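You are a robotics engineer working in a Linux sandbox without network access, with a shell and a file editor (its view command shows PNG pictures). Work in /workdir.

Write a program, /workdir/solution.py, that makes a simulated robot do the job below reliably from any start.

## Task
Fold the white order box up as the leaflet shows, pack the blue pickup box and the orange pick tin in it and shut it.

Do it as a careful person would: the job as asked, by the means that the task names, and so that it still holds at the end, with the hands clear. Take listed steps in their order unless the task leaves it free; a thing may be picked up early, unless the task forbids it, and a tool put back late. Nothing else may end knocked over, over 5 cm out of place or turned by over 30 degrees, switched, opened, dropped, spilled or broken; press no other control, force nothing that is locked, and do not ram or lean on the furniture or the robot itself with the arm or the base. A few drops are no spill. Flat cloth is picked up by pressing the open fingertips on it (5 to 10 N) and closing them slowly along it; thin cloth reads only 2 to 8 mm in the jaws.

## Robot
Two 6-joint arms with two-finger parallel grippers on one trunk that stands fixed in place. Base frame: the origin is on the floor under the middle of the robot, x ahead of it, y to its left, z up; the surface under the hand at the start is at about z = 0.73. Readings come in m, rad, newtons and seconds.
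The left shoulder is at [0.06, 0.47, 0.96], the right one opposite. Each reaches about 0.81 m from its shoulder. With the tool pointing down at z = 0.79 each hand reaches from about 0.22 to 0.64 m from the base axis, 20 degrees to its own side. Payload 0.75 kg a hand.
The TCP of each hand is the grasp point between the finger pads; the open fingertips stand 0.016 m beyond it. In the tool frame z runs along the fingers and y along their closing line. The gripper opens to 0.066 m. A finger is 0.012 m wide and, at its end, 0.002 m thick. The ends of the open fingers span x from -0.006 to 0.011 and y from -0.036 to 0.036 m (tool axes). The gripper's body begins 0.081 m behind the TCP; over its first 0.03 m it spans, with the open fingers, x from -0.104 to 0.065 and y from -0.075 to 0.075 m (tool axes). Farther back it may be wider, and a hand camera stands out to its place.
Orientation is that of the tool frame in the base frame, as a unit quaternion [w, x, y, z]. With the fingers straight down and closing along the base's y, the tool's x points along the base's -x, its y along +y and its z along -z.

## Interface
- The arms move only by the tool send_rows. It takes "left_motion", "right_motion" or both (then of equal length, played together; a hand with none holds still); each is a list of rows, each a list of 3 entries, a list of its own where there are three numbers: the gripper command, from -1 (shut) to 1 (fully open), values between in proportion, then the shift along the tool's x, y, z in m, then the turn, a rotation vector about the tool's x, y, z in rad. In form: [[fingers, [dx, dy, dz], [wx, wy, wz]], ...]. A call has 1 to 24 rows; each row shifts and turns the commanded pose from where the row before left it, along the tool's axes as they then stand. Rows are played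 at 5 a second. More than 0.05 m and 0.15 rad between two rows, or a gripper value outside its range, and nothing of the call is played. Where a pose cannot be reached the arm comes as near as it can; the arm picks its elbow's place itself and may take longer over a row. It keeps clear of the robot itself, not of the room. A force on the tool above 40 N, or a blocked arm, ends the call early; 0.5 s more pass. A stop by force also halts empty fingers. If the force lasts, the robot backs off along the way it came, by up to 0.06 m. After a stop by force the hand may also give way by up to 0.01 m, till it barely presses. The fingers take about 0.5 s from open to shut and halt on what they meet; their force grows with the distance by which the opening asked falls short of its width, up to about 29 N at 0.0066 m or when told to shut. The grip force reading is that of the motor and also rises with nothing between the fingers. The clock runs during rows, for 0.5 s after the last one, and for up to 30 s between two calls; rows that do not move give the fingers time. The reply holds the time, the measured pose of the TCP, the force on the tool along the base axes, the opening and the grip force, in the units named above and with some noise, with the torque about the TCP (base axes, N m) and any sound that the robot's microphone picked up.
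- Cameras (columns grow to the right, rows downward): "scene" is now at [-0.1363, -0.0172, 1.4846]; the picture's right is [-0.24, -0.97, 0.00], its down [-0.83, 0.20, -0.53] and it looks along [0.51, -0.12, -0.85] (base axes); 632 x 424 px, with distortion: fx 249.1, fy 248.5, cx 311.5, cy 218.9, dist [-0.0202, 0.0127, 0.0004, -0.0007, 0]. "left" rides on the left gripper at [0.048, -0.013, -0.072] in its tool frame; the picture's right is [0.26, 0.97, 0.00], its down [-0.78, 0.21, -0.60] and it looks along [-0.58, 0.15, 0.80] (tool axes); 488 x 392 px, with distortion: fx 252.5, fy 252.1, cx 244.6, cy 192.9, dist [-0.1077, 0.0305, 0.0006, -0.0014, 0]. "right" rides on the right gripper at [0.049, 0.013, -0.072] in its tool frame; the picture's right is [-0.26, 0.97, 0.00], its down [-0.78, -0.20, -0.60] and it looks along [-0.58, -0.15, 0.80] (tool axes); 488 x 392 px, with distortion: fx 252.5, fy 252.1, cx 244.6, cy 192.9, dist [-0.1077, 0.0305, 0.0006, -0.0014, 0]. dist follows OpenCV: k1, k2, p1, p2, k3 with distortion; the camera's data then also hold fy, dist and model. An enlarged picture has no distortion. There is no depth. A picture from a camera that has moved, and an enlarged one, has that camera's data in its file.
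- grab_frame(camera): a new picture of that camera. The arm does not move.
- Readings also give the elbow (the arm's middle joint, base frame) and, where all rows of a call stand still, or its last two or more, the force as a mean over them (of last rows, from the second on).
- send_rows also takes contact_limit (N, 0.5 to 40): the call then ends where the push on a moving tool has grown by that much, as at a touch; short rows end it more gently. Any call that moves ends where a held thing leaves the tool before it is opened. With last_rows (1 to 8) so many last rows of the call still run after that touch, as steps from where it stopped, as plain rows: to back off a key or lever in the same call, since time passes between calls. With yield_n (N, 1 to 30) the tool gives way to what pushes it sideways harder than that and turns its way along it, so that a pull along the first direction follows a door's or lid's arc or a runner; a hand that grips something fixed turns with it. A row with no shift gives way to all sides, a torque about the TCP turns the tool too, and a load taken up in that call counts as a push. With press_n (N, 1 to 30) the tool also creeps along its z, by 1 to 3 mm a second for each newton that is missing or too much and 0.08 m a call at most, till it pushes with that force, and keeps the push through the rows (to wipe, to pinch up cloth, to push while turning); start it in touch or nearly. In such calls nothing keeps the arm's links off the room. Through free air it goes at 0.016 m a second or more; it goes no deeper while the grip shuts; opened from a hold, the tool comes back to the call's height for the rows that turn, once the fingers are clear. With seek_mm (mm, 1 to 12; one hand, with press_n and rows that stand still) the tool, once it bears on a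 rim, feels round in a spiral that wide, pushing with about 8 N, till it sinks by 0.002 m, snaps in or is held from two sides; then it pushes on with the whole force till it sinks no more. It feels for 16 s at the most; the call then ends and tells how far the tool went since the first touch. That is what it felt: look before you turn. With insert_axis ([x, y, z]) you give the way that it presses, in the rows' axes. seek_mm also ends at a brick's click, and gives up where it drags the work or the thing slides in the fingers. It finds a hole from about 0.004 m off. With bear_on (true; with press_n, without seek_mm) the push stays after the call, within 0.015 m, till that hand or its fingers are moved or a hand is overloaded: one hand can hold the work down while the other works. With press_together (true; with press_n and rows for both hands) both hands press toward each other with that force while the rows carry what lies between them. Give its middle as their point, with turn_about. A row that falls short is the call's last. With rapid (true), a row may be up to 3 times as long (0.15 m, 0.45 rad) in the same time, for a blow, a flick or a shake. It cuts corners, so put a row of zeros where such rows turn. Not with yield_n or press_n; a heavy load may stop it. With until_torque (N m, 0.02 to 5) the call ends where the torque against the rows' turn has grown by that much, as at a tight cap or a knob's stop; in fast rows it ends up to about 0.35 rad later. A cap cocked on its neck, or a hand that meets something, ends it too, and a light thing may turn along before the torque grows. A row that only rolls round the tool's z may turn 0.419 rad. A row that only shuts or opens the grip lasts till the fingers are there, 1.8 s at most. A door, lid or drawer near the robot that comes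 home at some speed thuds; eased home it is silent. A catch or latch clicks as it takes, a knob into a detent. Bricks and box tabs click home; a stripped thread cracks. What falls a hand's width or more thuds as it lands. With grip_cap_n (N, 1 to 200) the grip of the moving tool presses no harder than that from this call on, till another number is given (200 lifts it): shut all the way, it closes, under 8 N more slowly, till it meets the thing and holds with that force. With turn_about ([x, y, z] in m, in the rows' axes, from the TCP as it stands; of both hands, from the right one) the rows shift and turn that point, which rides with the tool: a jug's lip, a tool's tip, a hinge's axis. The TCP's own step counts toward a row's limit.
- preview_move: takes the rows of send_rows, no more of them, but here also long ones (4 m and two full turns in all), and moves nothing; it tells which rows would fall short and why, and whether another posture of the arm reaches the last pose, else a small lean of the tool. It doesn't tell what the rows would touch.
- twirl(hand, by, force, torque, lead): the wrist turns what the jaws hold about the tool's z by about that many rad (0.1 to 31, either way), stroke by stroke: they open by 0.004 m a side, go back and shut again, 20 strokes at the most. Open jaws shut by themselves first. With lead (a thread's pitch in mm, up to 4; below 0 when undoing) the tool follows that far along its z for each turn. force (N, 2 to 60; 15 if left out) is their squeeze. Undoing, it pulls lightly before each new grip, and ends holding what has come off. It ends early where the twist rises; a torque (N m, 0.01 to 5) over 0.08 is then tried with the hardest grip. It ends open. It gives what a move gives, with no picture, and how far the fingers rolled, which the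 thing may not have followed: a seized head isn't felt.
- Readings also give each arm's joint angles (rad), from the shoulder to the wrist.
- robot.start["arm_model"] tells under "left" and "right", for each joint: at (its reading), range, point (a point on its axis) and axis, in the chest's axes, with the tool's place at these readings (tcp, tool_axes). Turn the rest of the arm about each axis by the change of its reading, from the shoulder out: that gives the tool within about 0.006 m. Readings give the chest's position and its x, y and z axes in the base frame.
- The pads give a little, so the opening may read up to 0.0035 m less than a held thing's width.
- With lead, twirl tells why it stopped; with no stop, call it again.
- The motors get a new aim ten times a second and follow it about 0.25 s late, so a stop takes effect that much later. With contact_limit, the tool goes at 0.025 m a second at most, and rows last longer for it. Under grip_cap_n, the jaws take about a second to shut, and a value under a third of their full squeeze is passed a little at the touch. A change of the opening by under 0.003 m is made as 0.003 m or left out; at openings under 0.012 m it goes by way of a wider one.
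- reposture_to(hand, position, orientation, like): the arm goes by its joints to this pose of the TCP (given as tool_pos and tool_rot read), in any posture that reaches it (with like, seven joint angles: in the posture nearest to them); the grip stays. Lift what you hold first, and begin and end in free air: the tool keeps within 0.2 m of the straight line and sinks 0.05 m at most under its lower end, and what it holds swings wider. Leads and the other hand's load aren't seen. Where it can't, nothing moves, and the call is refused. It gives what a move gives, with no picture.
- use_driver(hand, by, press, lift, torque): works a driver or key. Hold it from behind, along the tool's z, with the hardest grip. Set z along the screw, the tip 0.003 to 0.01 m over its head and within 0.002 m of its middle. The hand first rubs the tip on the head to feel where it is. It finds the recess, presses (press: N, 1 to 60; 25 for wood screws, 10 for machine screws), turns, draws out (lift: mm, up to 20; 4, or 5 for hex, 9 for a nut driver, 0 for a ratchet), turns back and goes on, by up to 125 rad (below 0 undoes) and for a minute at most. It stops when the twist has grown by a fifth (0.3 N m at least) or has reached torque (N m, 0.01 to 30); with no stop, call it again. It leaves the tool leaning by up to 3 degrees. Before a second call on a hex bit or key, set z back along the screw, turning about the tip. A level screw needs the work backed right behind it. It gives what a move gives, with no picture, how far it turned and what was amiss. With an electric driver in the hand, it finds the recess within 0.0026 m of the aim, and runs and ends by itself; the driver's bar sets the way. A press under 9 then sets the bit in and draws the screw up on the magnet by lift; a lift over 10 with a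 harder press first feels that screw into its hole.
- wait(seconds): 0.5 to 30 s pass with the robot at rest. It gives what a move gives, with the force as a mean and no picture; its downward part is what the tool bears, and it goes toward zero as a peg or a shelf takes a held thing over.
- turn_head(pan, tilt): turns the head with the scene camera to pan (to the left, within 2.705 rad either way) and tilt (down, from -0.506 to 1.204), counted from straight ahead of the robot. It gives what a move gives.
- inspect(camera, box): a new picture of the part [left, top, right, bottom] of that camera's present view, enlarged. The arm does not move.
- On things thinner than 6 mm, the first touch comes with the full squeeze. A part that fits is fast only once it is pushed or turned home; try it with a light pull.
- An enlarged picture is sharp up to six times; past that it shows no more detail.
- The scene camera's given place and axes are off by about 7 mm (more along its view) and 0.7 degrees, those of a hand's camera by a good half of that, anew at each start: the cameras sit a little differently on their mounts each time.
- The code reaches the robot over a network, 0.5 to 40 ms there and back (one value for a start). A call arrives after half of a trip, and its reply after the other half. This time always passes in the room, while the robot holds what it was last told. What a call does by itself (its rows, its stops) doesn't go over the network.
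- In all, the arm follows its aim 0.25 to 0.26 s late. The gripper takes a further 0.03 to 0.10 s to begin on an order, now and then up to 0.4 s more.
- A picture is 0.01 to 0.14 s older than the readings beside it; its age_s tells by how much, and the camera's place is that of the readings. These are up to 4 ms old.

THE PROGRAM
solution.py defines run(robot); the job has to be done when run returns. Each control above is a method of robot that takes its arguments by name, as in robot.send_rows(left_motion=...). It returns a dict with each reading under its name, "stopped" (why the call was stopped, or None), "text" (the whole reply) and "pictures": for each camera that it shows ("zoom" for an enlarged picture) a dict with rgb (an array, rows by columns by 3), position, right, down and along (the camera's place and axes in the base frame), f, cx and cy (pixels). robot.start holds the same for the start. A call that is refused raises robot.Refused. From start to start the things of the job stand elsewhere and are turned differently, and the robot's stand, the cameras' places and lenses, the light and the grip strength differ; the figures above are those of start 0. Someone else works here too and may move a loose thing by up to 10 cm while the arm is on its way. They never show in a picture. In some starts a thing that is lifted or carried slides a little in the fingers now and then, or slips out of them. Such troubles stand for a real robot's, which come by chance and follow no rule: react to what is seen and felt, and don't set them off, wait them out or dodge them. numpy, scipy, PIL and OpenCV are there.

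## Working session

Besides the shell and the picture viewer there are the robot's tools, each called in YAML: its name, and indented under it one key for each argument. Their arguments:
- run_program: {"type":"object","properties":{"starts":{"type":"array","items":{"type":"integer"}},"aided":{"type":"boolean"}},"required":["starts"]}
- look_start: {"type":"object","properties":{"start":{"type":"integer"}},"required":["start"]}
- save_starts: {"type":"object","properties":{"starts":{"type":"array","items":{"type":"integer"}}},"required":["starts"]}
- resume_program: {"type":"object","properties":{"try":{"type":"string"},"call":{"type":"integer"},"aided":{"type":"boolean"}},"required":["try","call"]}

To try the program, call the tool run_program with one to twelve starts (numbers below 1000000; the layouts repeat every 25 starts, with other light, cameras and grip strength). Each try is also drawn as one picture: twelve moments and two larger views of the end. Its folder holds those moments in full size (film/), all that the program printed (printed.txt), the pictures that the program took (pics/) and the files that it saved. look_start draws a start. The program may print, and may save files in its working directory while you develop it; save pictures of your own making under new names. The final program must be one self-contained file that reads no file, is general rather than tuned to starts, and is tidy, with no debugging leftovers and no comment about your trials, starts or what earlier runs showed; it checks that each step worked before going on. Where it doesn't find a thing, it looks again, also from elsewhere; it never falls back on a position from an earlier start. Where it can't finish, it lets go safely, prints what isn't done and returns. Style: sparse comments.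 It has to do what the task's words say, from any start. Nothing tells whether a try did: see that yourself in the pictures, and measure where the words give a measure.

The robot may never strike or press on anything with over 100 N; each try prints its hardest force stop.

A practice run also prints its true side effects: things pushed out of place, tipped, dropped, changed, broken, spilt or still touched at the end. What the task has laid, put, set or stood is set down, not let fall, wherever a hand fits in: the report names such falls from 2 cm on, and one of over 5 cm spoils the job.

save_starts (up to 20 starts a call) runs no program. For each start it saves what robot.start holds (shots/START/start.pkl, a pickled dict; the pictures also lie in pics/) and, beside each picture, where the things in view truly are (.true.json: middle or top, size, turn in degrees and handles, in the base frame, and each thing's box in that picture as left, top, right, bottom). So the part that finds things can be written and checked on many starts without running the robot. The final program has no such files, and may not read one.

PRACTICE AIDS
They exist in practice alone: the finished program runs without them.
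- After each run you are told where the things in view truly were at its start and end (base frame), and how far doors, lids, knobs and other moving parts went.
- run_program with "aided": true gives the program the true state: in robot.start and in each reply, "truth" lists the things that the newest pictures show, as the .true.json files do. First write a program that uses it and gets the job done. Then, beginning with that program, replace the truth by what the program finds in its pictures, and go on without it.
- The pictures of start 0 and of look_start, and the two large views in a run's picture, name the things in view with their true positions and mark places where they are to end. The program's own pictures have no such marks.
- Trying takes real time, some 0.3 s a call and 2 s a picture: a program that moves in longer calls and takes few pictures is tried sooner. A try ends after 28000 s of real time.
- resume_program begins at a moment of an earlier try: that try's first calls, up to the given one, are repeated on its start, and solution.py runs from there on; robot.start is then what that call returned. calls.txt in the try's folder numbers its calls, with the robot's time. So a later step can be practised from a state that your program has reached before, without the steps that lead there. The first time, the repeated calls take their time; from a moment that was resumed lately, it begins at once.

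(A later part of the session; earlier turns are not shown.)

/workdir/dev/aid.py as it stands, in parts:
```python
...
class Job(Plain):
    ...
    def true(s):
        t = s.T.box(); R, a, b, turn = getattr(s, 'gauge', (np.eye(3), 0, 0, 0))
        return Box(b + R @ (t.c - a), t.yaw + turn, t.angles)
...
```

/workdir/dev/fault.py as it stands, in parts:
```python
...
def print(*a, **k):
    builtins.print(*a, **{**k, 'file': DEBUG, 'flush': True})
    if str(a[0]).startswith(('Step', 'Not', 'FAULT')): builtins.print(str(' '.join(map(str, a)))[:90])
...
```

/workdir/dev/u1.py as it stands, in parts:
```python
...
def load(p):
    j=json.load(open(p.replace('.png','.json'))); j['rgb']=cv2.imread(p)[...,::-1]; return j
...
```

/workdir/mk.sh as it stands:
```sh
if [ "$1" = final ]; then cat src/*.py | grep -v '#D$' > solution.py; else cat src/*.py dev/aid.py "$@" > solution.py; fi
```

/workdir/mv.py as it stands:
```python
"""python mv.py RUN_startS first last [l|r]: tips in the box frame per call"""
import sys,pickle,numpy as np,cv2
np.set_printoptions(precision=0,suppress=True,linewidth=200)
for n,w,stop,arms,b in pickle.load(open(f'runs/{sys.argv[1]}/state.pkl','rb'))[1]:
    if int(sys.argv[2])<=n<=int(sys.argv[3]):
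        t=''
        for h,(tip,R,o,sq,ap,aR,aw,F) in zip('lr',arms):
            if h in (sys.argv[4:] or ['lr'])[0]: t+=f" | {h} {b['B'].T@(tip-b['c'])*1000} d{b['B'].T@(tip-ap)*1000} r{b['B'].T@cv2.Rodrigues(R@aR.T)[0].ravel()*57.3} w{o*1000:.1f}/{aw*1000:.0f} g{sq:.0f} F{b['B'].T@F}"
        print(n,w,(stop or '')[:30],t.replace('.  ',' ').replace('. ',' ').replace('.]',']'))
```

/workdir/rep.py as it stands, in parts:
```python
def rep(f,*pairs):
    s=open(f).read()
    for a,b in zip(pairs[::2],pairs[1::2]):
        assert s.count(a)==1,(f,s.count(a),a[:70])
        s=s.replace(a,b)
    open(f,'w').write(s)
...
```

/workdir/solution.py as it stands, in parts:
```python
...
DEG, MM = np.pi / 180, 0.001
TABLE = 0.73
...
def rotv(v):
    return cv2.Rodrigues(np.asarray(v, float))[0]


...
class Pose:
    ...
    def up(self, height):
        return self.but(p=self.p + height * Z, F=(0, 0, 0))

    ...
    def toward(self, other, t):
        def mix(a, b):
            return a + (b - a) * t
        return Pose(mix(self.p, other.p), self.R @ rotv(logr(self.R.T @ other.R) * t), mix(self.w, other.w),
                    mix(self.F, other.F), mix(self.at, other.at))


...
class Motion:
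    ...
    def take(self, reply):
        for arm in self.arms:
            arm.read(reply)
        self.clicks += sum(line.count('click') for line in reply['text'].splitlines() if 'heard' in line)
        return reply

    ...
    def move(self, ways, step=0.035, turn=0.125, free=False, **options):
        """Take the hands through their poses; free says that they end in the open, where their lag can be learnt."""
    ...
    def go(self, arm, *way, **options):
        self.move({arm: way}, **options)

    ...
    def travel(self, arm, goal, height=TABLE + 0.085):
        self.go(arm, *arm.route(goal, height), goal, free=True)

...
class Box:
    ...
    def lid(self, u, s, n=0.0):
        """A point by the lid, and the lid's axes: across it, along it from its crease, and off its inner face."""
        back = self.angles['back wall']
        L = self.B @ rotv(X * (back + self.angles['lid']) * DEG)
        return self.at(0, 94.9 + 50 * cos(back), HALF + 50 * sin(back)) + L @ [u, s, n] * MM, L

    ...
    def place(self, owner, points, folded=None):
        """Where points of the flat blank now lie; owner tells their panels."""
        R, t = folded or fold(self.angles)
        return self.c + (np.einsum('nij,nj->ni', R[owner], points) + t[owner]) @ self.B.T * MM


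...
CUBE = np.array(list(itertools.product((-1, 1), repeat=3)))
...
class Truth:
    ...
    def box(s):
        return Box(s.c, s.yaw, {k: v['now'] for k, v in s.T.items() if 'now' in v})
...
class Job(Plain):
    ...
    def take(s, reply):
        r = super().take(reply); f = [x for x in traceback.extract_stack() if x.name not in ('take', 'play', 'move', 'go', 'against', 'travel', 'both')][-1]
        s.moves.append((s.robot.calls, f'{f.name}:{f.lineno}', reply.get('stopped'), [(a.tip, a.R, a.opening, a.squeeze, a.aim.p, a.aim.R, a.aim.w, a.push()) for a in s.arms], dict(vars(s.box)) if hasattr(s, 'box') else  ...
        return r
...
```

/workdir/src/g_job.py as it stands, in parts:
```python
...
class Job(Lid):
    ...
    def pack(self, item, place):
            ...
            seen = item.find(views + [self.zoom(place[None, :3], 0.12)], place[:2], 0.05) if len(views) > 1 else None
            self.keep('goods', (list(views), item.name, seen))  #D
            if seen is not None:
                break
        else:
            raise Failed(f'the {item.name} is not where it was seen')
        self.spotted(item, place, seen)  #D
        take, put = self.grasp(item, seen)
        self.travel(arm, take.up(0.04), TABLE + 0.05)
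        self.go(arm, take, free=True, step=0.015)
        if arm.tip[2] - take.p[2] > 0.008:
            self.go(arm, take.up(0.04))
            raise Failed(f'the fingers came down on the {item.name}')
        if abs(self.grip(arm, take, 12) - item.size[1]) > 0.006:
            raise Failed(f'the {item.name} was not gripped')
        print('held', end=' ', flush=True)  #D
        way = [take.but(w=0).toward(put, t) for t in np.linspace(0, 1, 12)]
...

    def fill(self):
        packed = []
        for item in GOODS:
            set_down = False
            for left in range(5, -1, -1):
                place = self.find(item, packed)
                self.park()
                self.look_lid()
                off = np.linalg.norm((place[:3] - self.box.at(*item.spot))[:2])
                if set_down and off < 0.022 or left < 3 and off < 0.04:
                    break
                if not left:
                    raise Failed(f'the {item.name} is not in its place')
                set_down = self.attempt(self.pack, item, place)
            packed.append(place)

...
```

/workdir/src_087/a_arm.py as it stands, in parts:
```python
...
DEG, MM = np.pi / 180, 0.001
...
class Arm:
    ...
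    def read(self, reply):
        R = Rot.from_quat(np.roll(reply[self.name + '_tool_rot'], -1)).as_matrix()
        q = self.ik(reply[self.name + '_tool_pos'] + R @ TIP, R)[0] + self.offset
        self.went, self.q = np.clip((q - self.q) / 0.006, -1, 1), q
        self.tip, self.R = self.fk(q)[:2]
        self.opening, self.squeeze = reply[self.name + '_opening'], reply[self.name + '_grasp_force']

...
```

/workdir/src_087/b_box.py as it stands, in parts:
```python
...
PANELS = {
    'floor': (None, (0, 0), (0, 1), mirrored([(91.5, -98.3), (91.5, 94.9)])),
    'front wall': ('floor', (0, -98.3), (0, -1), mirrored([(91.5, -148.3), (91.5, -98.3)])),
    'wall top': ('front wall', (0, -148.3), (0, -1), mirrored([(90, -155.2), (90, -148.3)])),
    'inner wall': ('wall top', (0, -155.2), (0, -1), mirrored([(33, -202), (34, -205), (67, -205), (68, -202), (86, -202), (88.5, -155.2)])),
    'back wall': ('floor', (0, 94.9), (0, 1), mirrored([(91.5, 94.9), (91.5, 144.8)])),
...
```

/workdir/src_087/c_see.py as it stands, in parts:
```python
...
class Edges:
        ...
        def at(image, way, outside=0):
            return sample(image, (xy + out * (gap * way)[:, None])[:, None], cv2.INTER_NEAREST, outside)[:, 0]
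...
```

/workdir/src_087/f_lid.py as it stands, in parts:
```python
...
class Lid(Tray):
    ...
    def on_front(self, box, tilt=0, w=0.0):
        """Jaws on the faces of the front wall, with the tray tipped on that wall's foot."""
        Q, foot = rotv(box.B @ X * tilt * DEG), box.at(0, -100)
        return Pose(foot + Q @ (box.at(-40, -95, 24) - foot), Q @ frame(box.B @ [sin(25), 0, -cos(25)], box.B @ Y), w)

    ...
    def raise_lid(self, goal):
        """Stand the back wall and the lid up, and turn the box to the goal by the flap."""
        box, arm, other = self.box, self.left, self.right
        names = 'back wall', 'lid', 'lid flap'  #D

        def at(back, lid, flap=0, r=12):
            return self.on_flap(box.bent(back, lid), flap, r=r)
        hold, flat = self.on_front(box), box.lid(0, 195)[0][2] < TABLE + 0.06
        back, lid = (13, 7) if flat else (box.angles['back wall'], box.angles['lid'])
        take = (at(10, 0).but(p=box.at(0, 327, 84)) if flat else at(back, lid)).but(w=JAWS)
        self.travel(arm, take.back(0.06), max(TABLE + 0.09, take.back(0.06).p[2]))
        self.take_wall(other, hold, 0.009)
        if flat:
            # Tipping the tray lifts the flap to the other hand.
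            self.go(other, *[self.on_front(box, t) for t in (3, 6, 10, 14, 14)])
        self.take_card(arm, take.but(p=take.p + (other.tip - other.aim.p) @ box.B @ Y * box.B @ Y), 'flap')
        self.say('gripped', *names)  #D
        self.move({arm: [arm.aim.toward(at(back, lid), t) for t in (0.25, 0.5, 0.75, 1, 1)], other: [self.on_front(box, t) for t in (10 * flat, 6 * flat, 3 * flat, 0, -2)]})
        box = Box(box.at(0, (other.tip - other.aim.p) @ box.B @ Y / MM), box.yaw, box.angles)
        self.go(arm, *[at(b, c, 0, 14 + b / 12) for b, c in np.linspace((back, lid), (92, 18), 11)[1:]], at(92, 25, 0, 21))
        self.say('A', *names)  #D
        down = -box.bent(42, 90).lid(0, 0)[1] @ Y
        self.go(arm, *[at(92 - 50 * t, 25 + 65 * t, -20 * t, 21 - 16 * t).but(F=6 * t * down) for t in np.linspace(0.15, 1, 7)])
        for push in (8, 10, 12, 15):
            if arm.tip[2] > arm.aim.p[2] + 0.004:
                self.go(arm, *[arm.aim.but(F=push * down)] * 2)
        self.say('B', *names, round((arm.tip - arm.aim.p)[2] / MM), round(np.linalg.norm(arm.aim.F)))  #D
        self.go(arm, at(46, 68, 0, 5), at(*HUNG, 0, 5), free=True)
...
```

```bash
cd /workdir; cat > v/q2.py <<'E'
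exec(open('dev/u1.py').read())
import glob,os,json
L=pickle.load(open('runs/088_start90/log.pkl','rb'))
print([k for k in L[3][4] if k not in PANELS])
for d in ('087_start65','088_start90','088_start55','086_start5'):
    L=pickle.load(open(f'runs/{d}/log.pkl','rb')); last=None
    for k,e in enumerate(L):
        if e[0]!='look': continue
        t=e[4].get('blue pickup box'); p=np.r_[np.array(t['centre'][:2])*1000,t['yaw']]
        if last is None or np.abs(p-last).max()>1.5: print(d,k,'call',e[1][4],list(e[1][2])[:2],p.round(0),'box',(e[2]['c'][:2]*1000).round(0),round(e[2]['yaw']/DEG))
        last=p
        if k>26: break
for n in range(25):
    T=json.load(open(glob.glob(f'shots/{n}/pics/*scene*.true.json')[0] if glob.glob(f'shots/{n}/pics/*scene*.true.json') else glob.glob(f'shots/{n}/*scene*.true.json')[0]))
    T=T if isinstance(T,list) else T['things']
    print(n,[(t['name'][:6],np.round(np.array(t.get('centre',t.get('top'))[:2])*1000).astype(int).tolist(),round(t.get('yaw',0))) for t in T if t['name'] in ('blue pickup box','orange pick tin') or 'board' in t['name']])
E
python v/q2.py; cat src/e_tray.py
```

```text
['white order box', 'blue pickup box', 'inside', 'orange pick tin', 'order board', 'order box leaflet']
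087_start65 0 call 16 [] [ 388. -248.  149.] box [423. 119.] 8
087_start65 10 call 229 [] [ 384. -257.  153.] box [425. 109.] 3
087_start65 18 call 414 [] [ 391. -242.  152.] box [401. 102.] -7
087_start65 21 call 584 ['back wall', 'lid'] [ 391. -247.  153.] box [340.   3.] -91
087_start65 29 call 827 ['back wall', 'lid'] [351.  14.  82.] box [381.  32.] -8
088_start90 0 call 14 [] [ 389. -248.  149.] box [441. 125.] 6
088_start90 8 call 207 [] [ 385. -254.  153.] box [431. 112.] 4
088_start90 17 call 408 [] [ 390. -239.  152.] box [412.  96.] -8
088_start90 19 call 563 ['back wall', 'lid'] [ 390. -245.  153.] box [348.   8.] -90
088_start90 21 call 756 ['back wall', 'lid'] [ 391. -252.  151.] box [340.  11.] -88
088_start90 23 call 870 ['back wall', 'lid'] [ 398. -251.  146.] box [380.  41.] -5
088_start90 29 call 905 ['back wall', 'lid'] [350.  24.  85.] box [381.  43.] -5
088_start55 0 call 16 [] [ 348. -271.  121.] box [421. 130.] 9
088_start55 19 call 453 [] [ 354. -252.  120.] box [414.  94.] -7
086_start5 0 call 16 [] [ 348. -271.  121.] box [437. 125.] 8
086_start5 19 call 440 [] [ 350. -267.  120.] box [407.  99.] -8
086_start5 29 call 883 ['back wall', 'lid'] [355.  26.  82.] box [386.  40.] -8
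0 [('blue p', [451, -264], -178), ('orange', [452, -177], 174), ('order ', [452, -222], 179)]
1 [('blue p', [468, -269], 49), ('orange', [530, -330], 41), ('order ', [498, -299], 46)]
2 [('blue p', [461, -251], 5), ('orange', [465, -338], -3), ('order ', [463, -293], 2)]
3 [('blue p', [376, -282], -42), ('orange', [314, -343], -50), ('order ', [346, -311], -45)]
4 [('blue p', [538, -286], -108), ('orange', [457, -255], -116)]
5 [('blue p', [348, -271], 121), ('orange', [425, -230], 113), ('order ', [385, -251], 118)]
6 [('blue p', [361, -286], -136), ('orange', [304, -221], -144), ('order ', [334, -255], -139)]
7 [('blue p', [502, -225], 17), ('orange', [523, -309], 9), ('order ', [512, -265], 14)]
8 [('blue p', [464, -274], -131), ('orange', [402, -214], -139), ('order ', [434, -245], -134)]
9 [('blue p', [602, -294], -150), ('orange', [563, -217], -158), ('order ', [583, -257], -153)]
10 [('blue p', [499, -257], -179), ('orange', [501, -170], 173), ('order ', [500, -215], 178)]
11 [('blue p', [658, -183], -162), ('orange', [636, -99], -170)]
12 [('blue p', [461, -291], 123), ('orange', [536, -248], 115), ('order ', [497, -270], 120)]
13 [('blue p', [422, -302], -22), ('orange', [385, -380], -30), ('order ', [404, -340], -25)]
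14 [('blue p', [453, -248], 21), ('orange', [480, -330], 13), ('order ', [466, -288], 18)]
15 [('blue p', [388, -248], 149), ('orange', [437, -176], 141), ('order ', [412, -213], 146)]
16 [('blue p', [517, -267], 10), ('orange', [528, -353], 2)]
17 [('blue p', [446, -284], 40), ('orange', [498, -353], 32), ('order ', [471, -317], 37)]
18 [('blue p', [510, -252], -117), ('orange', [435, -209], -125), ('order ', [474, -231], -120)]
19 [('blue p', [416, -263], -26), ('orange', [375, -339], -34), ('order ', [396, -300], -29)]
20 [('blue p', [425, -250], -2), ('orange', [418, -337], -10), ('order ', [421, -292], -5)]
21 [('blue p', [437, -261], 71), ('orange', [517, -294], 63), ('order ', [476, -277], 68)]
22 [('blue p', [374, -303], 64), ('orange', [451, -345], 56), ('order ', [411, -323], 61)]
23 [('blue p', [458, -270], 140), ('orange', [518, -207], 132), ('order ', [487, -239], 137)]
24 [('blue p', [514, -272], 134), ('orange', [580, -215], 126), ('order ', [546, -244], 131)]
SIDE = {-1: 'left', 1: 'right'}
END = {-1: 'front', 1: 'back'}


def moment(angle, rest):
    """What a crease of 190 mm takes to hold at this angle (N mm)."""
    return 230 * np.clip((angle - rest) / (rest * 2 / 3 + 13.5), 0, 1)


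class Crease:
    """A crease that lies on the table, and a hand set to it that leans toward its shoulder."""

    def __init__(self, box, name, arm, along, lean):
        _, (u, v), out, _ = PANELS[name]
        self.name, self.lean, self.width = name, lean, 50.3
        self.n = box.B @ np.array([*out, 0.0])
        self.a = np.cross(Z, self.n)
        self.flip = np.sign(self.a @ (arm.shoulder - box.at(u, v)))
        self.a *= self.flip
        self.o = box.at(u, v) + self.a * along * MM

    def tip(self, out, z, w, push=(0, 0), tilt=12, lean=None):
        """The outer fingertip so far outside the crease and above the table; a tilt raises the inner one."""
        lean = self.lean if lean is None else lean
        across = cos(tilt) * self.n - sin(tilt) * Z
        back = cos(lean) * (cos(tilt) * Z + sin(tilt) * self.n) + sin(lean) * self.a
        p = self.o + (self.n * out + Z * (z + 5 * sin(lean))) * MM - across * w / 2
        return Pose(p, frame(-back, self.flip * across), w, push[0] * self.n + push[1] * Z, self.flip * Y * w / 2)

    def bend(self, angle, depth, w, rest, squeeze=0.0):
        """The finger holds the flap at this angle, its tip so far past the flap's edge."""
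        along, normal = np.array([cos(angle), sin(angle)]), np.array([-sin(angle), cos(angle)])
        slope = min(17, 90 - angle)
        tip = self.width * along - HALF * normal + [0, HALF] - depth * np.array([sin(slope), cos(slope)])
        push = moment(angle, rest) / (self.width - depth * (slope < 17)) * normal - squeeze * along
        return self.tip(tip[0], max(tip[1], 0), w, push)

    def anchor(self, arm):
        """Take the crease's place from where the fingertip has met the work."""
        self.o = self.o + arm.tip + arm.R @ arm.aim.at - arm.aim.p - arm.aim.R @ arm.aim.at

    def felt(self, arm):  #D
        d = (arm.tip + arm.R @ (self.flip * Y) * arm.opening / 2 - self.o) / MM  #D
        return np.round([d @ self.n, d[2] - 5 * sin(self.lean)]).astype(int).tolist()  #D


class Tray(Eyes):
    """Steps 2 to 5 of the leaflet."""

    def shift(self, goal, spots):
        """Slide the box to the goal under two fingers."""
        ways = {}
        for arm, choice in zip(self.arms, spots):
            tracks = [[arm.finger(b.at(u, v, 3)) for b in self.box.stages(goal, 4)] for u, v in choice if v > -98 or self.box.angles['front wall'] < 5]
            ways[arm] = max(tracks, key=lambda way: min(arm.room(way), 0.3))
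        self.move({arm: arm.route(way[0].up(0.015), TABLE + 0.1) for arm, way in ways.items()}, free=True)
        self.move({arm: [way[0], way[0].but(F=-10 * Z)] + [p.but(F=3 * unit(way[-1].p - way[-2].p) - 10 * Z) for p in way[1:] + way[-1:] * 2]
                   + [way[-1].but(F=-6 * Z), way[-1], way[-1].up(0.015)] for arm, way in ways.items()}, step=0.012)
        self.move({arm: [way[-1].up(0.08)] for arm, way in ways.items()})
        self.box = Box(goal.c, goal.yaw, self.box.angles)

    def hold(self, arm, p, press=17, lean=22, out=None):
        """The pose in which shut fingers press on a point."""
        pose = arm.finger(p, lean, out).but(F=-press * Z)
        return max((pose.but(R=pose.R @ rotv(Z * roll * DEG)) for roll in (0, 30, -30, 60, -60)), key=lambda pose: min(arm.room([pose]), 0.9))

    def against(self, arm, way, other, hold):
        """Move one hand while the other holds the work against its push."""
        self.move({arm: way, other: [hold.but(F=hold.F - 0.6 * p.F * [1, 1, 0]) for p in way]})

    def engage(self, arm, c, w, other, hold, push):
        """Pin the blank with one hand; slide a fingertip of the other along the table to the flap's edge."""
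        rest = self.box.angles[c.name]
        edge, away = c.width * (cos(rest) - 0.3 * sin(rest)), c.width + 10
        self.move({arm: arm.route(c.tip(away, 30, w), TABLE + 0.09), other: other.route(hold.up(0.03), TABLE + 0.09)}, free=True)
        self.move({arm: [c.tip(away, 12, w)], other: [hold.up(0.012)]}, free=True, step=0.008)
        self.move({arm: [c.tip(away, 0, w), c.tip(away, 0, w, (0, -5))], other: [hold.up(0), hold]}, step=0.005)
        self.against(arm, [c.tip(edge + 5, 0, w, (-3, -4)), c.tip(edge, 0, w, (-6, -4)), c.tip(edge, 0, w, (-push, -4))], other, hold)
        self.say('engaged', round(edge), c.felt(arm))  #D
        c.anchor(arm)
        return edge

    def hands(self, s):
        """The hand that folds this side, and the one that holds."""
        return (self.left, self.right) if s > 0 else (self.right, self.left)

    def pry(self, s):
        """Break in the crease of one side: that side is pinned, and the blank is lifted by its other edge."""
        arm, other = self.hands(-s)
        c, hold, w = Crease(self.box, SIDE[-s] + ' side', arm, 0, 22), self.hold(other, self.box.at(120 * s, 0, 3)), 0.05
        push = 10 if self.box.angles[c.name] < 4 else 6
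        span = 183 + self.engage(arm, c, w, other, hold, push)
        need = 270 / span

        def lift(t):
            return c.tip(span * cos(t) - 183, span * sin(t), w, (-push * cos(t) - need * sin(t), need * cos(t) - push * sin(t)))
        self.against(arm, [lift(t) for t in (1.5, 4, 7, 11, 16, 21, 26, 31, 36, 37)], other, hold)
        self.say('pried', SIDE[s] + ' side')  #D
        self.against(arm, [lift(t) for t in (30, 22, 14, 8, 4)] + [c.tip(c.width, 15, w), c.tip(c.width + 15, 15, w)], other, hold)
        self.move({arm: [arm.aim.up(0.06)], other: [hold.up(0), hold.up(0.08)]})

    def sweep(self, s, top=142):
        """Fold a side in, far enough over for it to spring back upright."""
        arm, other = self.hands(s)
        c, w, rest = Crease(self.box, SIDE[s] + ' side', arm, 20, 30), 0.036, self.box.angles[SIDE[s] + ' side']
        hold = self.hold(other, self.box.at(-40 * s, 60 * other.side, 3), 17, 28, -other.side * self.box.B @ Y)
        if rest < 16:
            self.engage(arm, c, w, other, hold, 7)
        else:
            outside = c.tip(c.width * cos(rest) + 12, max(c.width * sin(rest) - 15, 3), w)
            self.move({arm: arm.route(outside.up(0.04), TABLE + 0.09), other: other.route(hold.up(0.012), TABLE + 0.09)}, free=True)
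            self.move({arm: [outside], other: [hold.up(0), hold]}, step=0.012)
        squeeze = 8 * (rest < 45)
        for pair in np.reshape(np.r_[rest + 6, rest + 14, np.linspace(rest + 24, top, 11), top], (-1, 2)):
            self.against(arm, [c.bend(t, min(15, c.width * sin(rest) + 0.3 * (t - rest)), w, rest, squeeze * cos(min(1.2 * t, 90))) for t in pair], other, hold)
            arm.lean_in()
        self.say('swept', c.name)  #D
        self.relax()
        self.against(arm, [c.bend(t, 15, w, 75) for t in np.linspace(top - 10, 68, 5)] + [c.tip(26, 70, w)], other, hold)
        self.move({arm: [arm.aim.up(0.02)], other: [hold.up(0), hold.up(0.09)]})

    def round_ear(self, s, e, lean, top=162):
        """One finger takes an ear round by its free end, then the jaws pinch it toward its side."""
        def pose(angle, push=1.3):
            late = np.clip(angle / 90, 0, 1)
            r = (56 - 0.33 * lean) * (1 - late) + 38 * late
            w = min(60, 2 * r * sin(angle) - 8) if angle > 90 else np.clip(1.2 * angle, 0, 60)
            p = self.box.at(s * (99.5 - r * sin(angle) + w / 2), -1.8 + e * (93.2 + r * cos(angle)), 27)
            R = frame([0, -e * sin(lean), -cos(lean)], X * e)
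            return Pose(p, self.box.B @ R, w * MM, self.box.B @ [-s * cos(angle), -e * sin(angle), 0] * push * (angle < 140))
        return ([pose(-36, 0)] + [pose(t) for t in (-10, 5, 20, 35, 50, 50, 65, 80, 95, 110, 125, 140, 152, top, top, top, top)]
                + [pose(t, 0) for t in (140, 115, 90, 65)])

    def ear(self, s, e):
        """Fold in an ear at the back (e = 1) or the front. For a side's first ear the holding finger backs that side."""
        arm, other = self.hands(e)
        u, v, lean = (69 * s, -56, 41) if e > 0 else (8, 62, 32)
        hold = other.finger(self.box.at(u, v, 3), lean, self.box.B @ Y * e).but(F=-15 * Z)
        way = max((self.round_ear(s, e, lean) for lean in (30, 20, 10, 38, 45)), key=lambda way: min(arm.room(way), 0.3))
        self.move({arm: arm.route(way[0].up(0.045), TABLE + 0.09), other: other.route(hold.up(0.055), TABLE + 0.09)}, free=True)
        self.go(other, hold.up(0.012), free=True, step=0.015)
        self.move({arm: way[:1], other: [hold.up(0), hold]}, step=0.015)
        self.go(arm, *way[1:7])
        self.say('half', f'{SIDE[s]} {END[e]} ear', SIDE[s] + ' side', round(e * (arm.tip - arm.aim.p) @ self.box.B @ Y / MM))  #D
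        if e * (arm.tip - arm.aim.p) @ self.box.B @ Y > 0.012:
            self.go(arm, *[pose.but(p=pose.p + self.box.B @ [0, 0.025 * e, 0], F=0 * Z) for pose in (arm.aim, way[2], way[0])])
            raise Failed('an ear jammed')
        self.go(arm, *way[7:-4])
        self.say('round', f'{SIDE[s]} {END[e]} ear')  #D
        self.go(arm, *way[-4:], way[-1].up(0.06))
        self.go(other, hold.up(0), hold.up(0.09))

    def astride(self, s, v):
        """Shut jaws at the foot of a side wall, leaning so that they hold it upright."""
        return Pose(self.box.at(s * 92.5, v, 9), self.box.B @ frame([s * sin(9), -sin(30), -cos(30)], X), 0.0)

    def wide(self, take, s, w):
        """The same, with the jaws so far open round the leaning wall."""
        return take.but(p=take.p + w * (self.box.B @ X * s * 0.4 * cos(self.box.angles[SIDE[s] + ' side']) + Z / 8), w=w)

    def pinch(self, arm, take, s):
        self.go(arm, *[self.wide(take, s, w) for w in (0.056, 0.056, 0.04, 0.02, 0, 0, 0)], grip_cap_n=14, step=0.02)
        if not 0.001 < self.grip(arm, take, 14) < 0.006:
            raise Failed(f'a side wall was not gripped (jaws at {arm.opening:.4f})')

    def unpinch(self, arm, take):
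        self.go(arm, take, *[take.but(w=w).up(h) for w, h in ((0, 0), (0.012, 0.001), (0.014, 0.002), (0.02, 0.012), (0.034, 0.025))],
                take.but(w=0.04).up(0.08), step=0.02)

    def tip_tray(self):
        """Break in the front crease: the front wall is pinned and the tray is tipped by its near side, pinched upright."""
        box, arm, other = self.box, self.left, self.right
        hold = self.hold(other, box.at(0, -120, 3), 17, 34, box.B @ Y)
        take, hinge = self.astride(-1, 28), box.at(0, -98.3, HALF)

        def tipped(angle):
            Q = rotv(box.B @ X * angle * DEG)
            return Pose(hinge + Q @ (take.p - hinge), Q @ take.R, 0.0, Q @ Z * 2.2 * (angle > 0))
        self.move({arm: arm.route(self.wide(take, -1, 0.056).up(0.06), TABLE + 0.09), other: other.route(hold.up(0.012), TABLE + 0.09)}, free=True)
        self.go(other, hold.up(0), hold)
        self.pinch(arm, take, -1)
        self.go(arm, *[tipped(t) for t in np.linspace(5, 40, 8)], tipped(40))
        self.say('tipped', 'left side', 'front wall')  #D
        self.go(arm, *[tipped(t).but(F=0 * Z) for t in (34, 27, 20, 15)])
        self.go(other, hold.up(0), hold.up(0.07), other.finger(box.at(0, -300, 150), 30))
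        self.go(arm, *[tipped(t).but(F=0 * Z) for t in (10, 5, 0, 0)])

    def roll(self):
        """Stand the front wall up and roll its inner wall over the ears, till its tabs click into the floor."""
        arm, other, near, flat = self.right, self.left, self.astride(-1, 28), self.box.angles['front wall'] < 8
        if flat:
            self.tip_tray()
        else:
            self.travel(other, self.wide(near, -1, 0.056).up(0.06), TABLE + 0.09)
            self.pinch(other, near, -1)
        self.go(other, near.up(-0.003).but(F=-15 * Z))
        box = self.look({'left side': 90, 'front wall': 14 if flat else self.box.angles['front wall']})
        if box.angles['front wall'] < 6:
            raise Failed('the front crease was not broken in')
        c, far = Crease(box, 'front wall', arm, 25, 20), self.astride(1, 15)
        names = 'front wall', 'wall top', 'inner wall'  #D

        def lead(out, z, tilt, w, push=(0, 0)):
            """The leading fingertip at this place; the other trails it."""
            pose = c.tip(out + w * cos(tilt), z - w * sin(tilt), w * MM, push, tilt, 22 * (1 - tilt / 45))
            return pose.but(at=-pose.at)

        def under(angle, r):
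            return lead(r * cos(angle), r * sin(angle) + HALF, 45, 0, (-2.8 * sin(angle), 2.8 * cos(angle)))

        def over(angle, r, tilt, w):
            return lead(-3 - 4 * min(angle / 135, 1) - r * sin(angle) + 2 * cos(angle), 53 + r * cos(angle) + 2 * sin(angle), tilt, w,
                        (-7 * max(cos(angle), 0), -7 * sin(angle)))

        def vice(w, tilt):
            return lead(0, 0, tilt, w).but(p=lead(-max(w, 10) / 2 + 2, 3, 0, 0).p)
        rest, hold = box.angles['front wall'], other.aim
        if box.angles['wall top'] + box.angles['inner wall'] < 35:
            end, low = 106 * cos(rest), max(104 * sin(rest) - 11, 7)
            self.travel(arm, lead(end + 13, low + 9, 45, 0), TABLE + 0.09)
            self.against(arm, [lead(end + out, low, 45, 0) for out in (13, 2, -9)], other, hold)
            self.against(arm, [under(t, r) for t, r in ((rest + 4, 93), (rest + 12, 89), *[(t, 84) for t in np.linspace(rest + 24, 90, 5)])], other, hold)
            way = [over(10, 33, 45, 20), over(25, 34, 45, 42), over(40, 35, 45, 56), over(55, 35, 42, 58)]
        else:
            self.travel(arm, lead(25, 78, 50, 66), TABLE + 0.1)
            way = [lead(out, z, tilt, 66, (-3, 0)) for out, z, tilt in ((8, 76, 50), (-10, 77, 49), (-25, 77, 47), (-35, 73, 43))]
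        self.against(arm, way + [over(76, 35, 33, 56)], other, hold)
        self.say('over', *names)  #D
        self.unpinch(other, hold.up(0.003))
        self.travel(other, self.wide(far, 1, 0.056).up(0.063))
        self.pinch(other, far, 1)
        self.go(other, far.up(-0.003).but(F=-8 * Z))
        self.go(arm, over(85, 35, 28, 52), over(92, 35, 24, 49), over(105, 35, 17, 46), over(120, 36, 9, 42))
        self.go(arm, over(135, 40, 0, 40), over(146, 47, -4, 36), over(152, 53, -5, 33), *[lead(-29, 3, -5, 33)] * 2, grip_cap_n=200)
        self.say('down', *names, 'left front ear', 'right front ear')  #D
        self.go(arm, *[vice(w, tilt) for w, tilt in ((26, -5), (20, -3), (14, -1), (7, 1), (0, 3), (0, 5), (0, 5))])
        for _ in range(4):
            if arm.opening > 0.0105:
                self.go(arm, *[vice(0, tilt) for tilt in (0, -5, -5, 0, 6, 6)])
        self.say('vice', *names)  #D
        self.unpinch(other, far)
        self.go(arm, *[vice(0, 0)] * 3, grip_cap_n=10)
        for attempt, inward in enumerate((4, 2, 6, 0, 4)):
            if self.clicks:
                break
            top = box.at(70, (arm.tip - box.c) @ box.B @ Y / MM + inward, 52)
            press = other.finger(top, 35, box.B @ [-sin(12), -cos(12), 0]).but(F=-(18 + 3 * attempt) * box.B @ [0, 0.3, 1])
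            self.travel(other, press.up(0.018), TABLE + (0.07 if attempt else 0.085))
            self.go(other, press.up(0), step=0.007)
            self.against(other, [press.up(0).toward(press, t) for t in (0.2, 0.4, 0.6, 0.8, 1, 1)], arm, vice(0, 0))
            self.say('press', self.clicks, 'wall top', np.round(box.B.T @ (other.tip - arm.tip) / MM).tolist())  #D
            self.release(arm, vice(0, 0), 0.014)
            self.say('loose', 'wall top')  #D
            self.grip(arm, vice(0, 0), 10)
            self.go(other, press.up(0), press.up(0.018))
        self.go(other, other.aim.but(p=box.at(50, 10, 105)))
        self.release(arm, vice(0, 0), 0.026)
        self.go(arm, arm.aim.up(0.07))
```

```bash
cd /workdir; grep -A22 "FAULT lid" runs/088_start55/debug.txt | cut -c1-200; grep -A6 "FAULT lid" runs/088_start63/debug.txt | cut -c1-200; cat pic.py | head -20; cat res.py
```

```text
[453] 405 95 -7 ; gripped ? L-2 LF1 w2/8;FAULT lid 478
 A BW6 L-2 ? w0/8; B BW6 L-2 ? 7 0 w0/8;
[519] 401 94 -6 BW3 L1 !LF1+101;Step broken off: the flap was not gripped
  at 541 ['wrapped:1676', 'raise_lid:1192', 'take_card:1122']

[557] 400 83 -5 BW7 L-1;Step broken off: the flap was not gripped
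  at 579 ['wrapped:1676', 'raise_lid:1192', 'take_card:1122']

[595] 397 60 -4 BW8 L-2;
[620] 402 90 -4 BW8 L-2;Step broken off: the flap was not gripped
  at 642 ['wrapped:1676', 'raise_lid:1192', 'take_card:1122']

[658] 395 68 -3 BW8 L-2;  at 658 ['make_lid:1468', 'until:1437']
Not done: back wall, wings, flap, packing, shutting (not folded: back wall, lid)
[412] 410 99 -8 ; gripped ? L-2 LF1 w2/8;FAULT lid 437
 A BW90 L25 LF1 w2/9; B BW88 L28 LF-3 -1 0 w2/9;
[470] 371 7 -86 BW36 L36;
[491] 332 9 -90 BW37 L34; taken BW46 L52 LLW-0 w2/66; in [0, 0] [4, -2] w2/30; pinched RLW1 w2/2; rolled BW42 L52 LLW133 w2/2; (left the tool) w24/2; (left the tool) w18/2; (left the tool) w10/2; in [
[584] 306 -2 -108 BW45 L28 LLW101 !BW40+5 !L35-7 !LF-8+11 !RLW1+13;[0.8, 0.5, 0.7]
[605] 327 8 -90 BW38 L35 !LF-8+10; taken BW44 L53 RLW2 w64/2; in [1, -2] [-2, -1] w9/2; pinched LLW121 w0/2; in [1, -3] [-2, 0] w9/2; pinched LLW117 w0/2;Step broken off: a wing was not pinched flat
  at 708 ['wrapped:1676', 'fold_wing:1278', '__enter__:141', 'held:1261', 'wrap:1253']
"""python pic.py RUN_startS:call[,call…] … : the pictures taken just after those calls (3 per row)"""
import cv2,numpy as np,glob,sys
rows=[]
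for a in sys.argv[1:]:
    d,calls=a.split(':')
    f=[x for x in sorted(glob.glob(f'runs/{d}/pics/*.png'),key=lambda x:int(x.split('/')[-1].split('_')[0])) if '/000_' not in x]
    C=[int(l.split()[0]) for l in open(f'runs/{d}/calls.txt') if l.split()[-1] in ('grab_frame','inspect')]
    assert len(C)==len(f),(len(C),len(f))
    for c in calls.split(','):
        g=[x for x,k in zip(f,C) if k>int(c)][:3]; print([x.split('/')[-1] for x in g])
        rows.append(np.hstack([cv2.resize((255*(cv2.imread(x)/255.)**0.7).astype(np.uint8),(540,400)) for x in g]))
cv2.imwrite('v/m.png',np.vstack(rows))
"""python res.py RUN_startS[:stage][,...] stage [stop] : build solution.py that resumes there; prints the call numbers"""
import sys,pickle,base64,zlib,os
st=[pickle.load(open(f'runs/{d.split(":")[0]}/state.pkl','rb'))[0][(d.split(':')+[sys.argv[2]])[1]] for d in sys.argv[1].split(',')]
open('v/extra.py','w').write(f"import base64, zlib\nRESUME = pickle.loads(zlib.decompress(base64.b64decode({base64.b64encode(zlib.compress(pickle.dumps(st)))!r})))\nSTOP = {(sys.argv[3:] or [None])[0]!r}\n")
os.system('sh mk.sh v/extra.py'); print('calls',[s['calls'] for s in st])
```

```bash
cd /workdir; python pic.py 088_start55:541,579; python mv.py 088_start55 520 542 l | cut -c1-150
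```

```text
['580_left.png', '581_right.png', '582_zoom.png']
['620_left.png', '621_right.png', '622_zoom.png']
521 raise_lid:1187   | l [-25 374 90] d[ 1 -7 -3] r[-1 -1 -1] w65.0/66 g0 F[-2 4 -1]
523 take_wall:1152   | l [-24 374 90] d[ 1 -6 -3] r[-1 -1 -1] w65.0/66 g0 F[-1 2 -1]
525 take_wall:1152   | l [-24 374 90] d[ 1 -6 -3] r[-1 -1 -1] w65.0/66 g0 F[-1 2 -1]
527 take_wall:1153   | l [-24 374 90] d[ 1 -6 -3] r[-1 -1 -1] w65.0/66 g0 F[-1 2 -1]
529 take_wall:1154   | l [-24 375 90] d[ 1 -6 -3] r[-1 -1 -1] w65.0/66 g0 F[-1 2 -1]
531 grip:286   | l [-24 375 90] d[ 1 -6 -3] r[-1 -1 -1] w65.0/66 g0 F[-1 2 -1]
533 grip:286   | l [-24 375 90] d[ 1 -6 -3] r[-1 -1 -1] w65.0/66 g0 F[-1 2 -0]
535 raise_lid:1191   | l [-24 375 90] d[ 1 -6 -3] r[-1 -1 -1] w65.0/66 g0 F[-1 2 -1]
537 take_card:1120   | l [  1 325 82] d[ 1 -2 -2] r[-1 0 -0] w20.0/20 g0 F[-2 1 -1]
539 grip:286   | l [  1 324 82] d[ 1 -3 -2] r[-1 0 -0] w0.0/0 g24 F[-0 0 -3]
541 grip:286   | l [  1 324 82] d[ 1 -3 -2] r[-1 0 -0] w0.0/0 g24 F[-0 1 -3]
```

View /workdir/v/m.png

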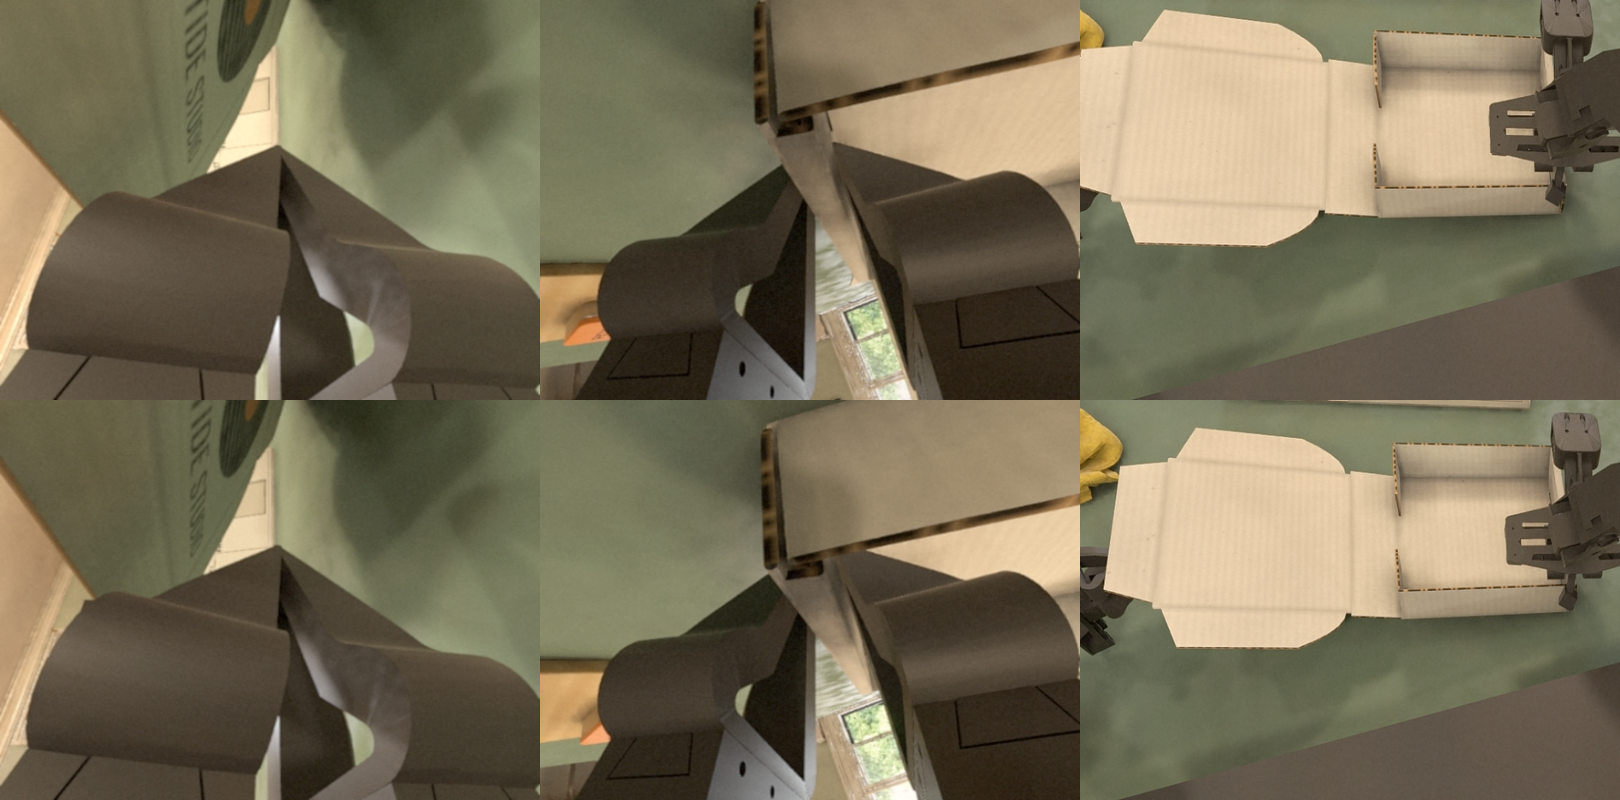

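```bash
cd /workdir; cat > v/p.py <<'E'
from rep import *
rep('src/f_lid.py',
"""        hold, flat = self.on_front(box), box.lid(0, 195)[0][2] < TABLE + 0.06
""",
"""        hold, height = self.on_front(box), box.lid(0, 195)[0][2] - TABLE
        flat = height < 0.06
        tilt = flat * np.interp(height, (0.005, 0.015, 0.06), (14, 9.5, 3.5))
""",
"""            self.go(other, *[self.on_front(box, t) for t in (3, 6, 10, 14, 14)])
""",
"""            self.go(other, *[self.on_front(box, tilt * t) for t in (0.21, 0.43, 0.71, 1, 1)])
""",
"""        self.move({arm: [arm.aim.toward(at(back, lid), t) for t in (0.25, 0.5, 0.75, 1, 1)], other: [self.on_front(box, t) for t in (10 * flat, 6 * flat, 3 * flat, 0, -2)]})
""",
"""        self.move({arm: [arm.aim.toward(at(back, lid), t) for t in (0.25, 0.5, 0.75, 1, 1)],
                   other: [self.on_front(box, t) for t in (0.71 * tilt, 0.43 * tilt, 0.21 * tilt, 0, -2)]})
""")
rep('src/g_job.py',
"self.travel(arm, take.up(0.04), TABLE + 0.05)", "self.travel(arm, take.up(0.04), TABLE + 0.07)",
"""    def fill(self):
""",
"""    def spare(self, item, place):
        \"\"\"How far an item keeps within that part of the tray which wings and flap don't need (mm).\"\"\"
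        points = place[:3] + (CUBE * item.size / 2) @ rotv(Z * place[3]).T
        u, v, _ = ((points - self.box.c) @ self.box.B / MM).T
        return min(74 - np.abs(u).max(), v.min() + 78, 85 - v.max())

    def fill(self):
""",
"""                off = np.linalg.norm((place[:3] - self.box.at(*item.spot))[:2])
                if set_down and off < 0.022 or left < 3 and off < 0.04:
""",
"""                off, spare = np.linalg.norm((place[:3] - self.box.at(*item.spot))[:2]), self.spare(item, place)
                if (set_down and off < 0.022 and spare > 0) or (left < 3 and spare > -16):
""")
E
PYTHONPATH=. python v/p.py; sh mk.sh; python mock.py 10 | cut -c1-200 | grep -E "UNRE|TOO|Err|FAIL|line|Not done|broken"; rm -f log.pkl state.pkl debug.txt
sh mk.sh final; python -m py_compile solution.py && wc solution.py; python -m pyflakes solution.py 2>&1 | head; grep -n "self.say\|self.keep\|self.trace\|#D\|names\b" solution.py; grep -n -B3 "^def mirrored\|^class View\|^class Item\|^CELL\|^SIDE\|^# The back wall's\|^ROLLED" solution.py | cut -c1-100; sed -n 60,175p src/c_see.py
```

```text
 1487 10668 81057 solution.py
python3.13: No module named pyflakes
649:def moved(box, by, names=()):
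650:    return Box(box.c[:2] + by[:2], box.yaw + by[2], {**box.angles, **{name: box.angles[name] + a for name, a in zip(names, by[3:])}})
299-        self.move({arm: arm.route(arm.home, max(TABLE + 0.1, arm.aim.p[2])) for arm in arms or s
300-
301-
302:def mirrored(half):
--
380-        return self.c + (np.einsum('nij,nj->ni', R[owner], points) + t[owner]) @ self.B.T * MM
381-
382-
383:class View:
--
550-    return best
551-
552-
553:class Item:
--
606-         Item('orange pick tin', (59, 41, 17), 13, (1, -1.35, 0.35), (38, -20)))
607-
608-
609:CELL = 0.004
--
832-        self.box = moved(box, x)
833-
834-
835:SIDE = {-1: 'left', 1: 'right'}
--
1077-        self.go(arm, arm.aim.up(0.07))
1078-
1079-
1080:# The back wall's and the lid's angles while the box is held by its flat flap.
--
1302-        self.go(right, tuck(0, 140, -7), tuck(0, 140, -7).up(0.08))
1303-
1304-
1305:ROLLED = {'front wall': 89.5, 'wall top': 81, 'inner wall': 98, 'left side': 88.6, 'right side'

class Edges:
    """The box's edges that a view should show: free ones against the table, steps in shade, and the dark bands of cut edges."""

    def __init__(self, view, box):
        self.label, near, facing, axes = draw(view, box)
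        folded, normals = fold(box.angles), axes[:, :, 2] * facing[:, None]
        sight = view.p - box.place(OWNER, POINTS, folded)
        band = np.einsum('ni,nij,nj->n', sight, axes[OWNER], np.cross(ALONG, Z)) / np.linalg.norm(sight, axis=1)
        band = CUT & (band > 0.6) & (view.p[2] - sight[:, 2] > TABLE + 0.012)
        points = POINTS + HALF * (facing[OWNER] * ~band)[:, None] * Z
        xy, depth = view.project(box.place(OWNER, points, folded))
        along = view.project(box.place(OWNER, points + ALONG, folded))[0] - xy
        length = np.linalg.norm(along, axis=1) + 1e-9
        out = along[:, ::-1] * [1, -1] * -(facing[OWNER] / length)[:, None]
        pixel = depth / view.K[0, 0] / MM
        gap = np.maximum(2.5, 2.0 / pixel)

        def at(image, way, outside=0):
            return sample(image, (xy + out * (gap * way)[:, None])[:, None], cv2.INTER_NEAREST, outside)[:, 0]
        inner, outer, farther = (at(self.label, way, -2) for way in (-1, 1, 2.2))
        behind = 1 / np.maximum(at(near, 1), 1e-3) - depth
        bent = np.einsum('ij,ij->i', normals[OWNER], normals[outer]) < 0.8
        free = (outer == -1) & (farther == -1) & ~band
        keep = np.where(band, at(near, 0) * (depth - 0.008) < 1,
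                        (inner == OWNER) & (free | (outer >= 0) & (behind > -0.004) & (bent | (behind > 0.012))))
        keep &= (depth > 0.03) & (length * pixel > 0.3) & (at(self.label, -2, -2) > -2) & (at(view.hidden, 0) == 0)
        self.view, self.owner, self.points, self.xy, self.out = view, OWNER[keep], points[keep], xy[keep], out[keep]
        ground = view.p - sight * ((view.p[2] - TABLE) / np.maximum(sight[:, 2:], 1e-6))
        free &= (np.abs(ground[:, :2] - (0.44, 0.1)) < (0.24, 0.55)).all(1)
        self.free, self.band, self.pixel = free[keep], band[keep], pixel[keep]

    def contrast(self, steps):
        """How strong an edge there is so many pixels outside each point."""
        if not len(self.xy):
            return np.zeros((0, len(steps)))
        line, along = self.xy[:, None] + self.out[:, None] * steps[:, None], self.out[:, ::-1] * [1, -1]

        def tone(way):
            return sum(sample(self.view.log, line + (self.out * np.reshape(way, (-1, 1)) + along * b)[:, None]) for b in (-1.5, 0, 1.5)) / 3
        rise = tone(1) - tone(-1)
        strength = np.where(self.free[:, None], rise[..., 1] - 2 * rise[..., 0], np.abs(rise[..., 0]))
        if self.band.any():
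            a, b, c = (tone(way * (1.2 + 1.8 / self.pixel))[..., 2] for way in (-1, 0, 1))
            strength = np.where(self.band[:, None], 0.4 * (np.minimum(a, c) + (a + c) / 2) - 0.8 * b, strength)
        return strength

    def search(self, reach):
        """Move each point to the likeliest edge within reach (pixels)."""
        steps = np.arange(-reach - 1, reach + 1.01, 0.5)
        strength = self.contrast(steps)
        a, b, c = strength[:, :-2], strength[:, 1:-1], strength[:, 2:]
        merit = np.where((b >= a) & (b > c), np.tanh(b / 0.35) * np.exp(-0.5 * (steps[1:-1] / reach) ** 2), 0)
        k, rows = merit.argmax(1), np.arange(len(merit))
        a, b, c = a[rows, k], b[rows, k], c[rows, k]
        self.off = steps[k + 1] + np.clip(0.25 * (a - c) / np.minimum(a - 2 * b + c, -1e-6), -0.5, 0.5)
        self.found = self.xy + self.out * self.off[:, None]
        self.weight = np.clip((b - 0.05) / 0.2, 0, 1) * (merit[rows, k] > 0) * np.where(self.free | self.band, 1, 0.5)
        return self

    def miss(self, box, view, folded):
        return ((view.project(box.place(self.owner, self.points, folded))[0] - self.found) * self.out).sum(1)

    def share(self):
        worth = np.where(self.free | self.band, 1, 0.25)
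        return float(worth[(self.weight > 0.2) & (np.abs(self.off) < 1.5)].sum() / max(worth.sum(), 30))

    def support(self):
        """For each point, from -1 to 1, whether the picture has an edge there."""
        strength = self.contrast(np.arange(-2, 2.1)).max(1, initial=0)
        return np.where(self.free | self.band, np.tanh((strength - 0.14) / 0.1), 0.5 * np.tanh((strength - 0.07) / 0.07))


def fit(model, sigma, reaches):
    """Least squares on the edges. model(x) gives a box and its views; x is expected within sigma of zero."""
    def miss(x):
        box, views = model(x * sigma)
        folded = fold(box.angles)
        return np.concatenate([e.miss(box, view, folded) for e, view in zip(edges, views)])
    x, one = np.zeros(len(sigma)), np.eye(len(sigma))
    for reach in reaches:
        box, views = model(x * sigma)
        edges = [Edges(view, box).search(reach) for view in views]
        r, step = miss(x), 0 * x
        J = np.column_stack([(miss(x + d * 1e-3) - r) / 1e-3 for d in one])
        for _ in range(6):
            w = np.concatenate([e.weight for e in edges]) / (1 + ((r + J @ step) / (0.3 * reach)) ** 2) / reach ** 2
            step = -np.linalg.solve(J.T @ (J * w[:, None]) + one, J.T @ (w * r) + x)
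        x = x + step
    return x * sigma, edges


def find_fingers(view):
    """How far a hand camera truly sits from its given place; the view is in the tool's frame and shows the open fingers."""
    down, lines = np.linspace(2, 26, 13)[:, None], []
    for s in (1, -1):
        for start, way, steps, off in (((0, 33, 0), X, np.linspace(-3.5, 3.5, 6)[:, None], Z), ((-4.82, 33, 0), (-0.351, 0.094, -1), down, -X),
                                       ((4.82, 35.84, 0), (0.213, 0.395, -1), down, (1, 0.5, 0.6))):
            lines += [np.array([start + t * way, way, off]) * [1, s, 1] * MM for t in steps]
    P, along, off = np.transpose(lines, (1, 0, 2))
    xy = view.project(P)[0]
    out = (view.project(P + along)[0] - xy)[:, ::-1] * [1, -1]
    out *= np.sign(((view.project(P + off)[0] - xy) * out).sum(1, keepdims=True)) / np.linalg.norm(out, axis=1, keepdims=True)
    grey, best = cv2.GaussianBlur(view.rgb.astype(np.float32).mean(2), (0, 0), 0.7), np.zeros(3)
    for step, count, apart, image in ((1, 12, 2.5, np.log(grey + 8)), (0.25, 8, 1, grey / 300)):
        grid = best + np.array(list(itertools.product(np.arange(-count, count + 1), repeat=3))) * step * MM
        xy = view.project(P - grid[:, None])[0]
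        best = grid[np.tanh(sample(image, xy + apart * out) - sample(image, xy - apart * out)).sum(1).argmax()]
    return best
```

```bash
cd /workdir; rm -rf src_089; cp -r src src_089
```

```text
(no output)
```

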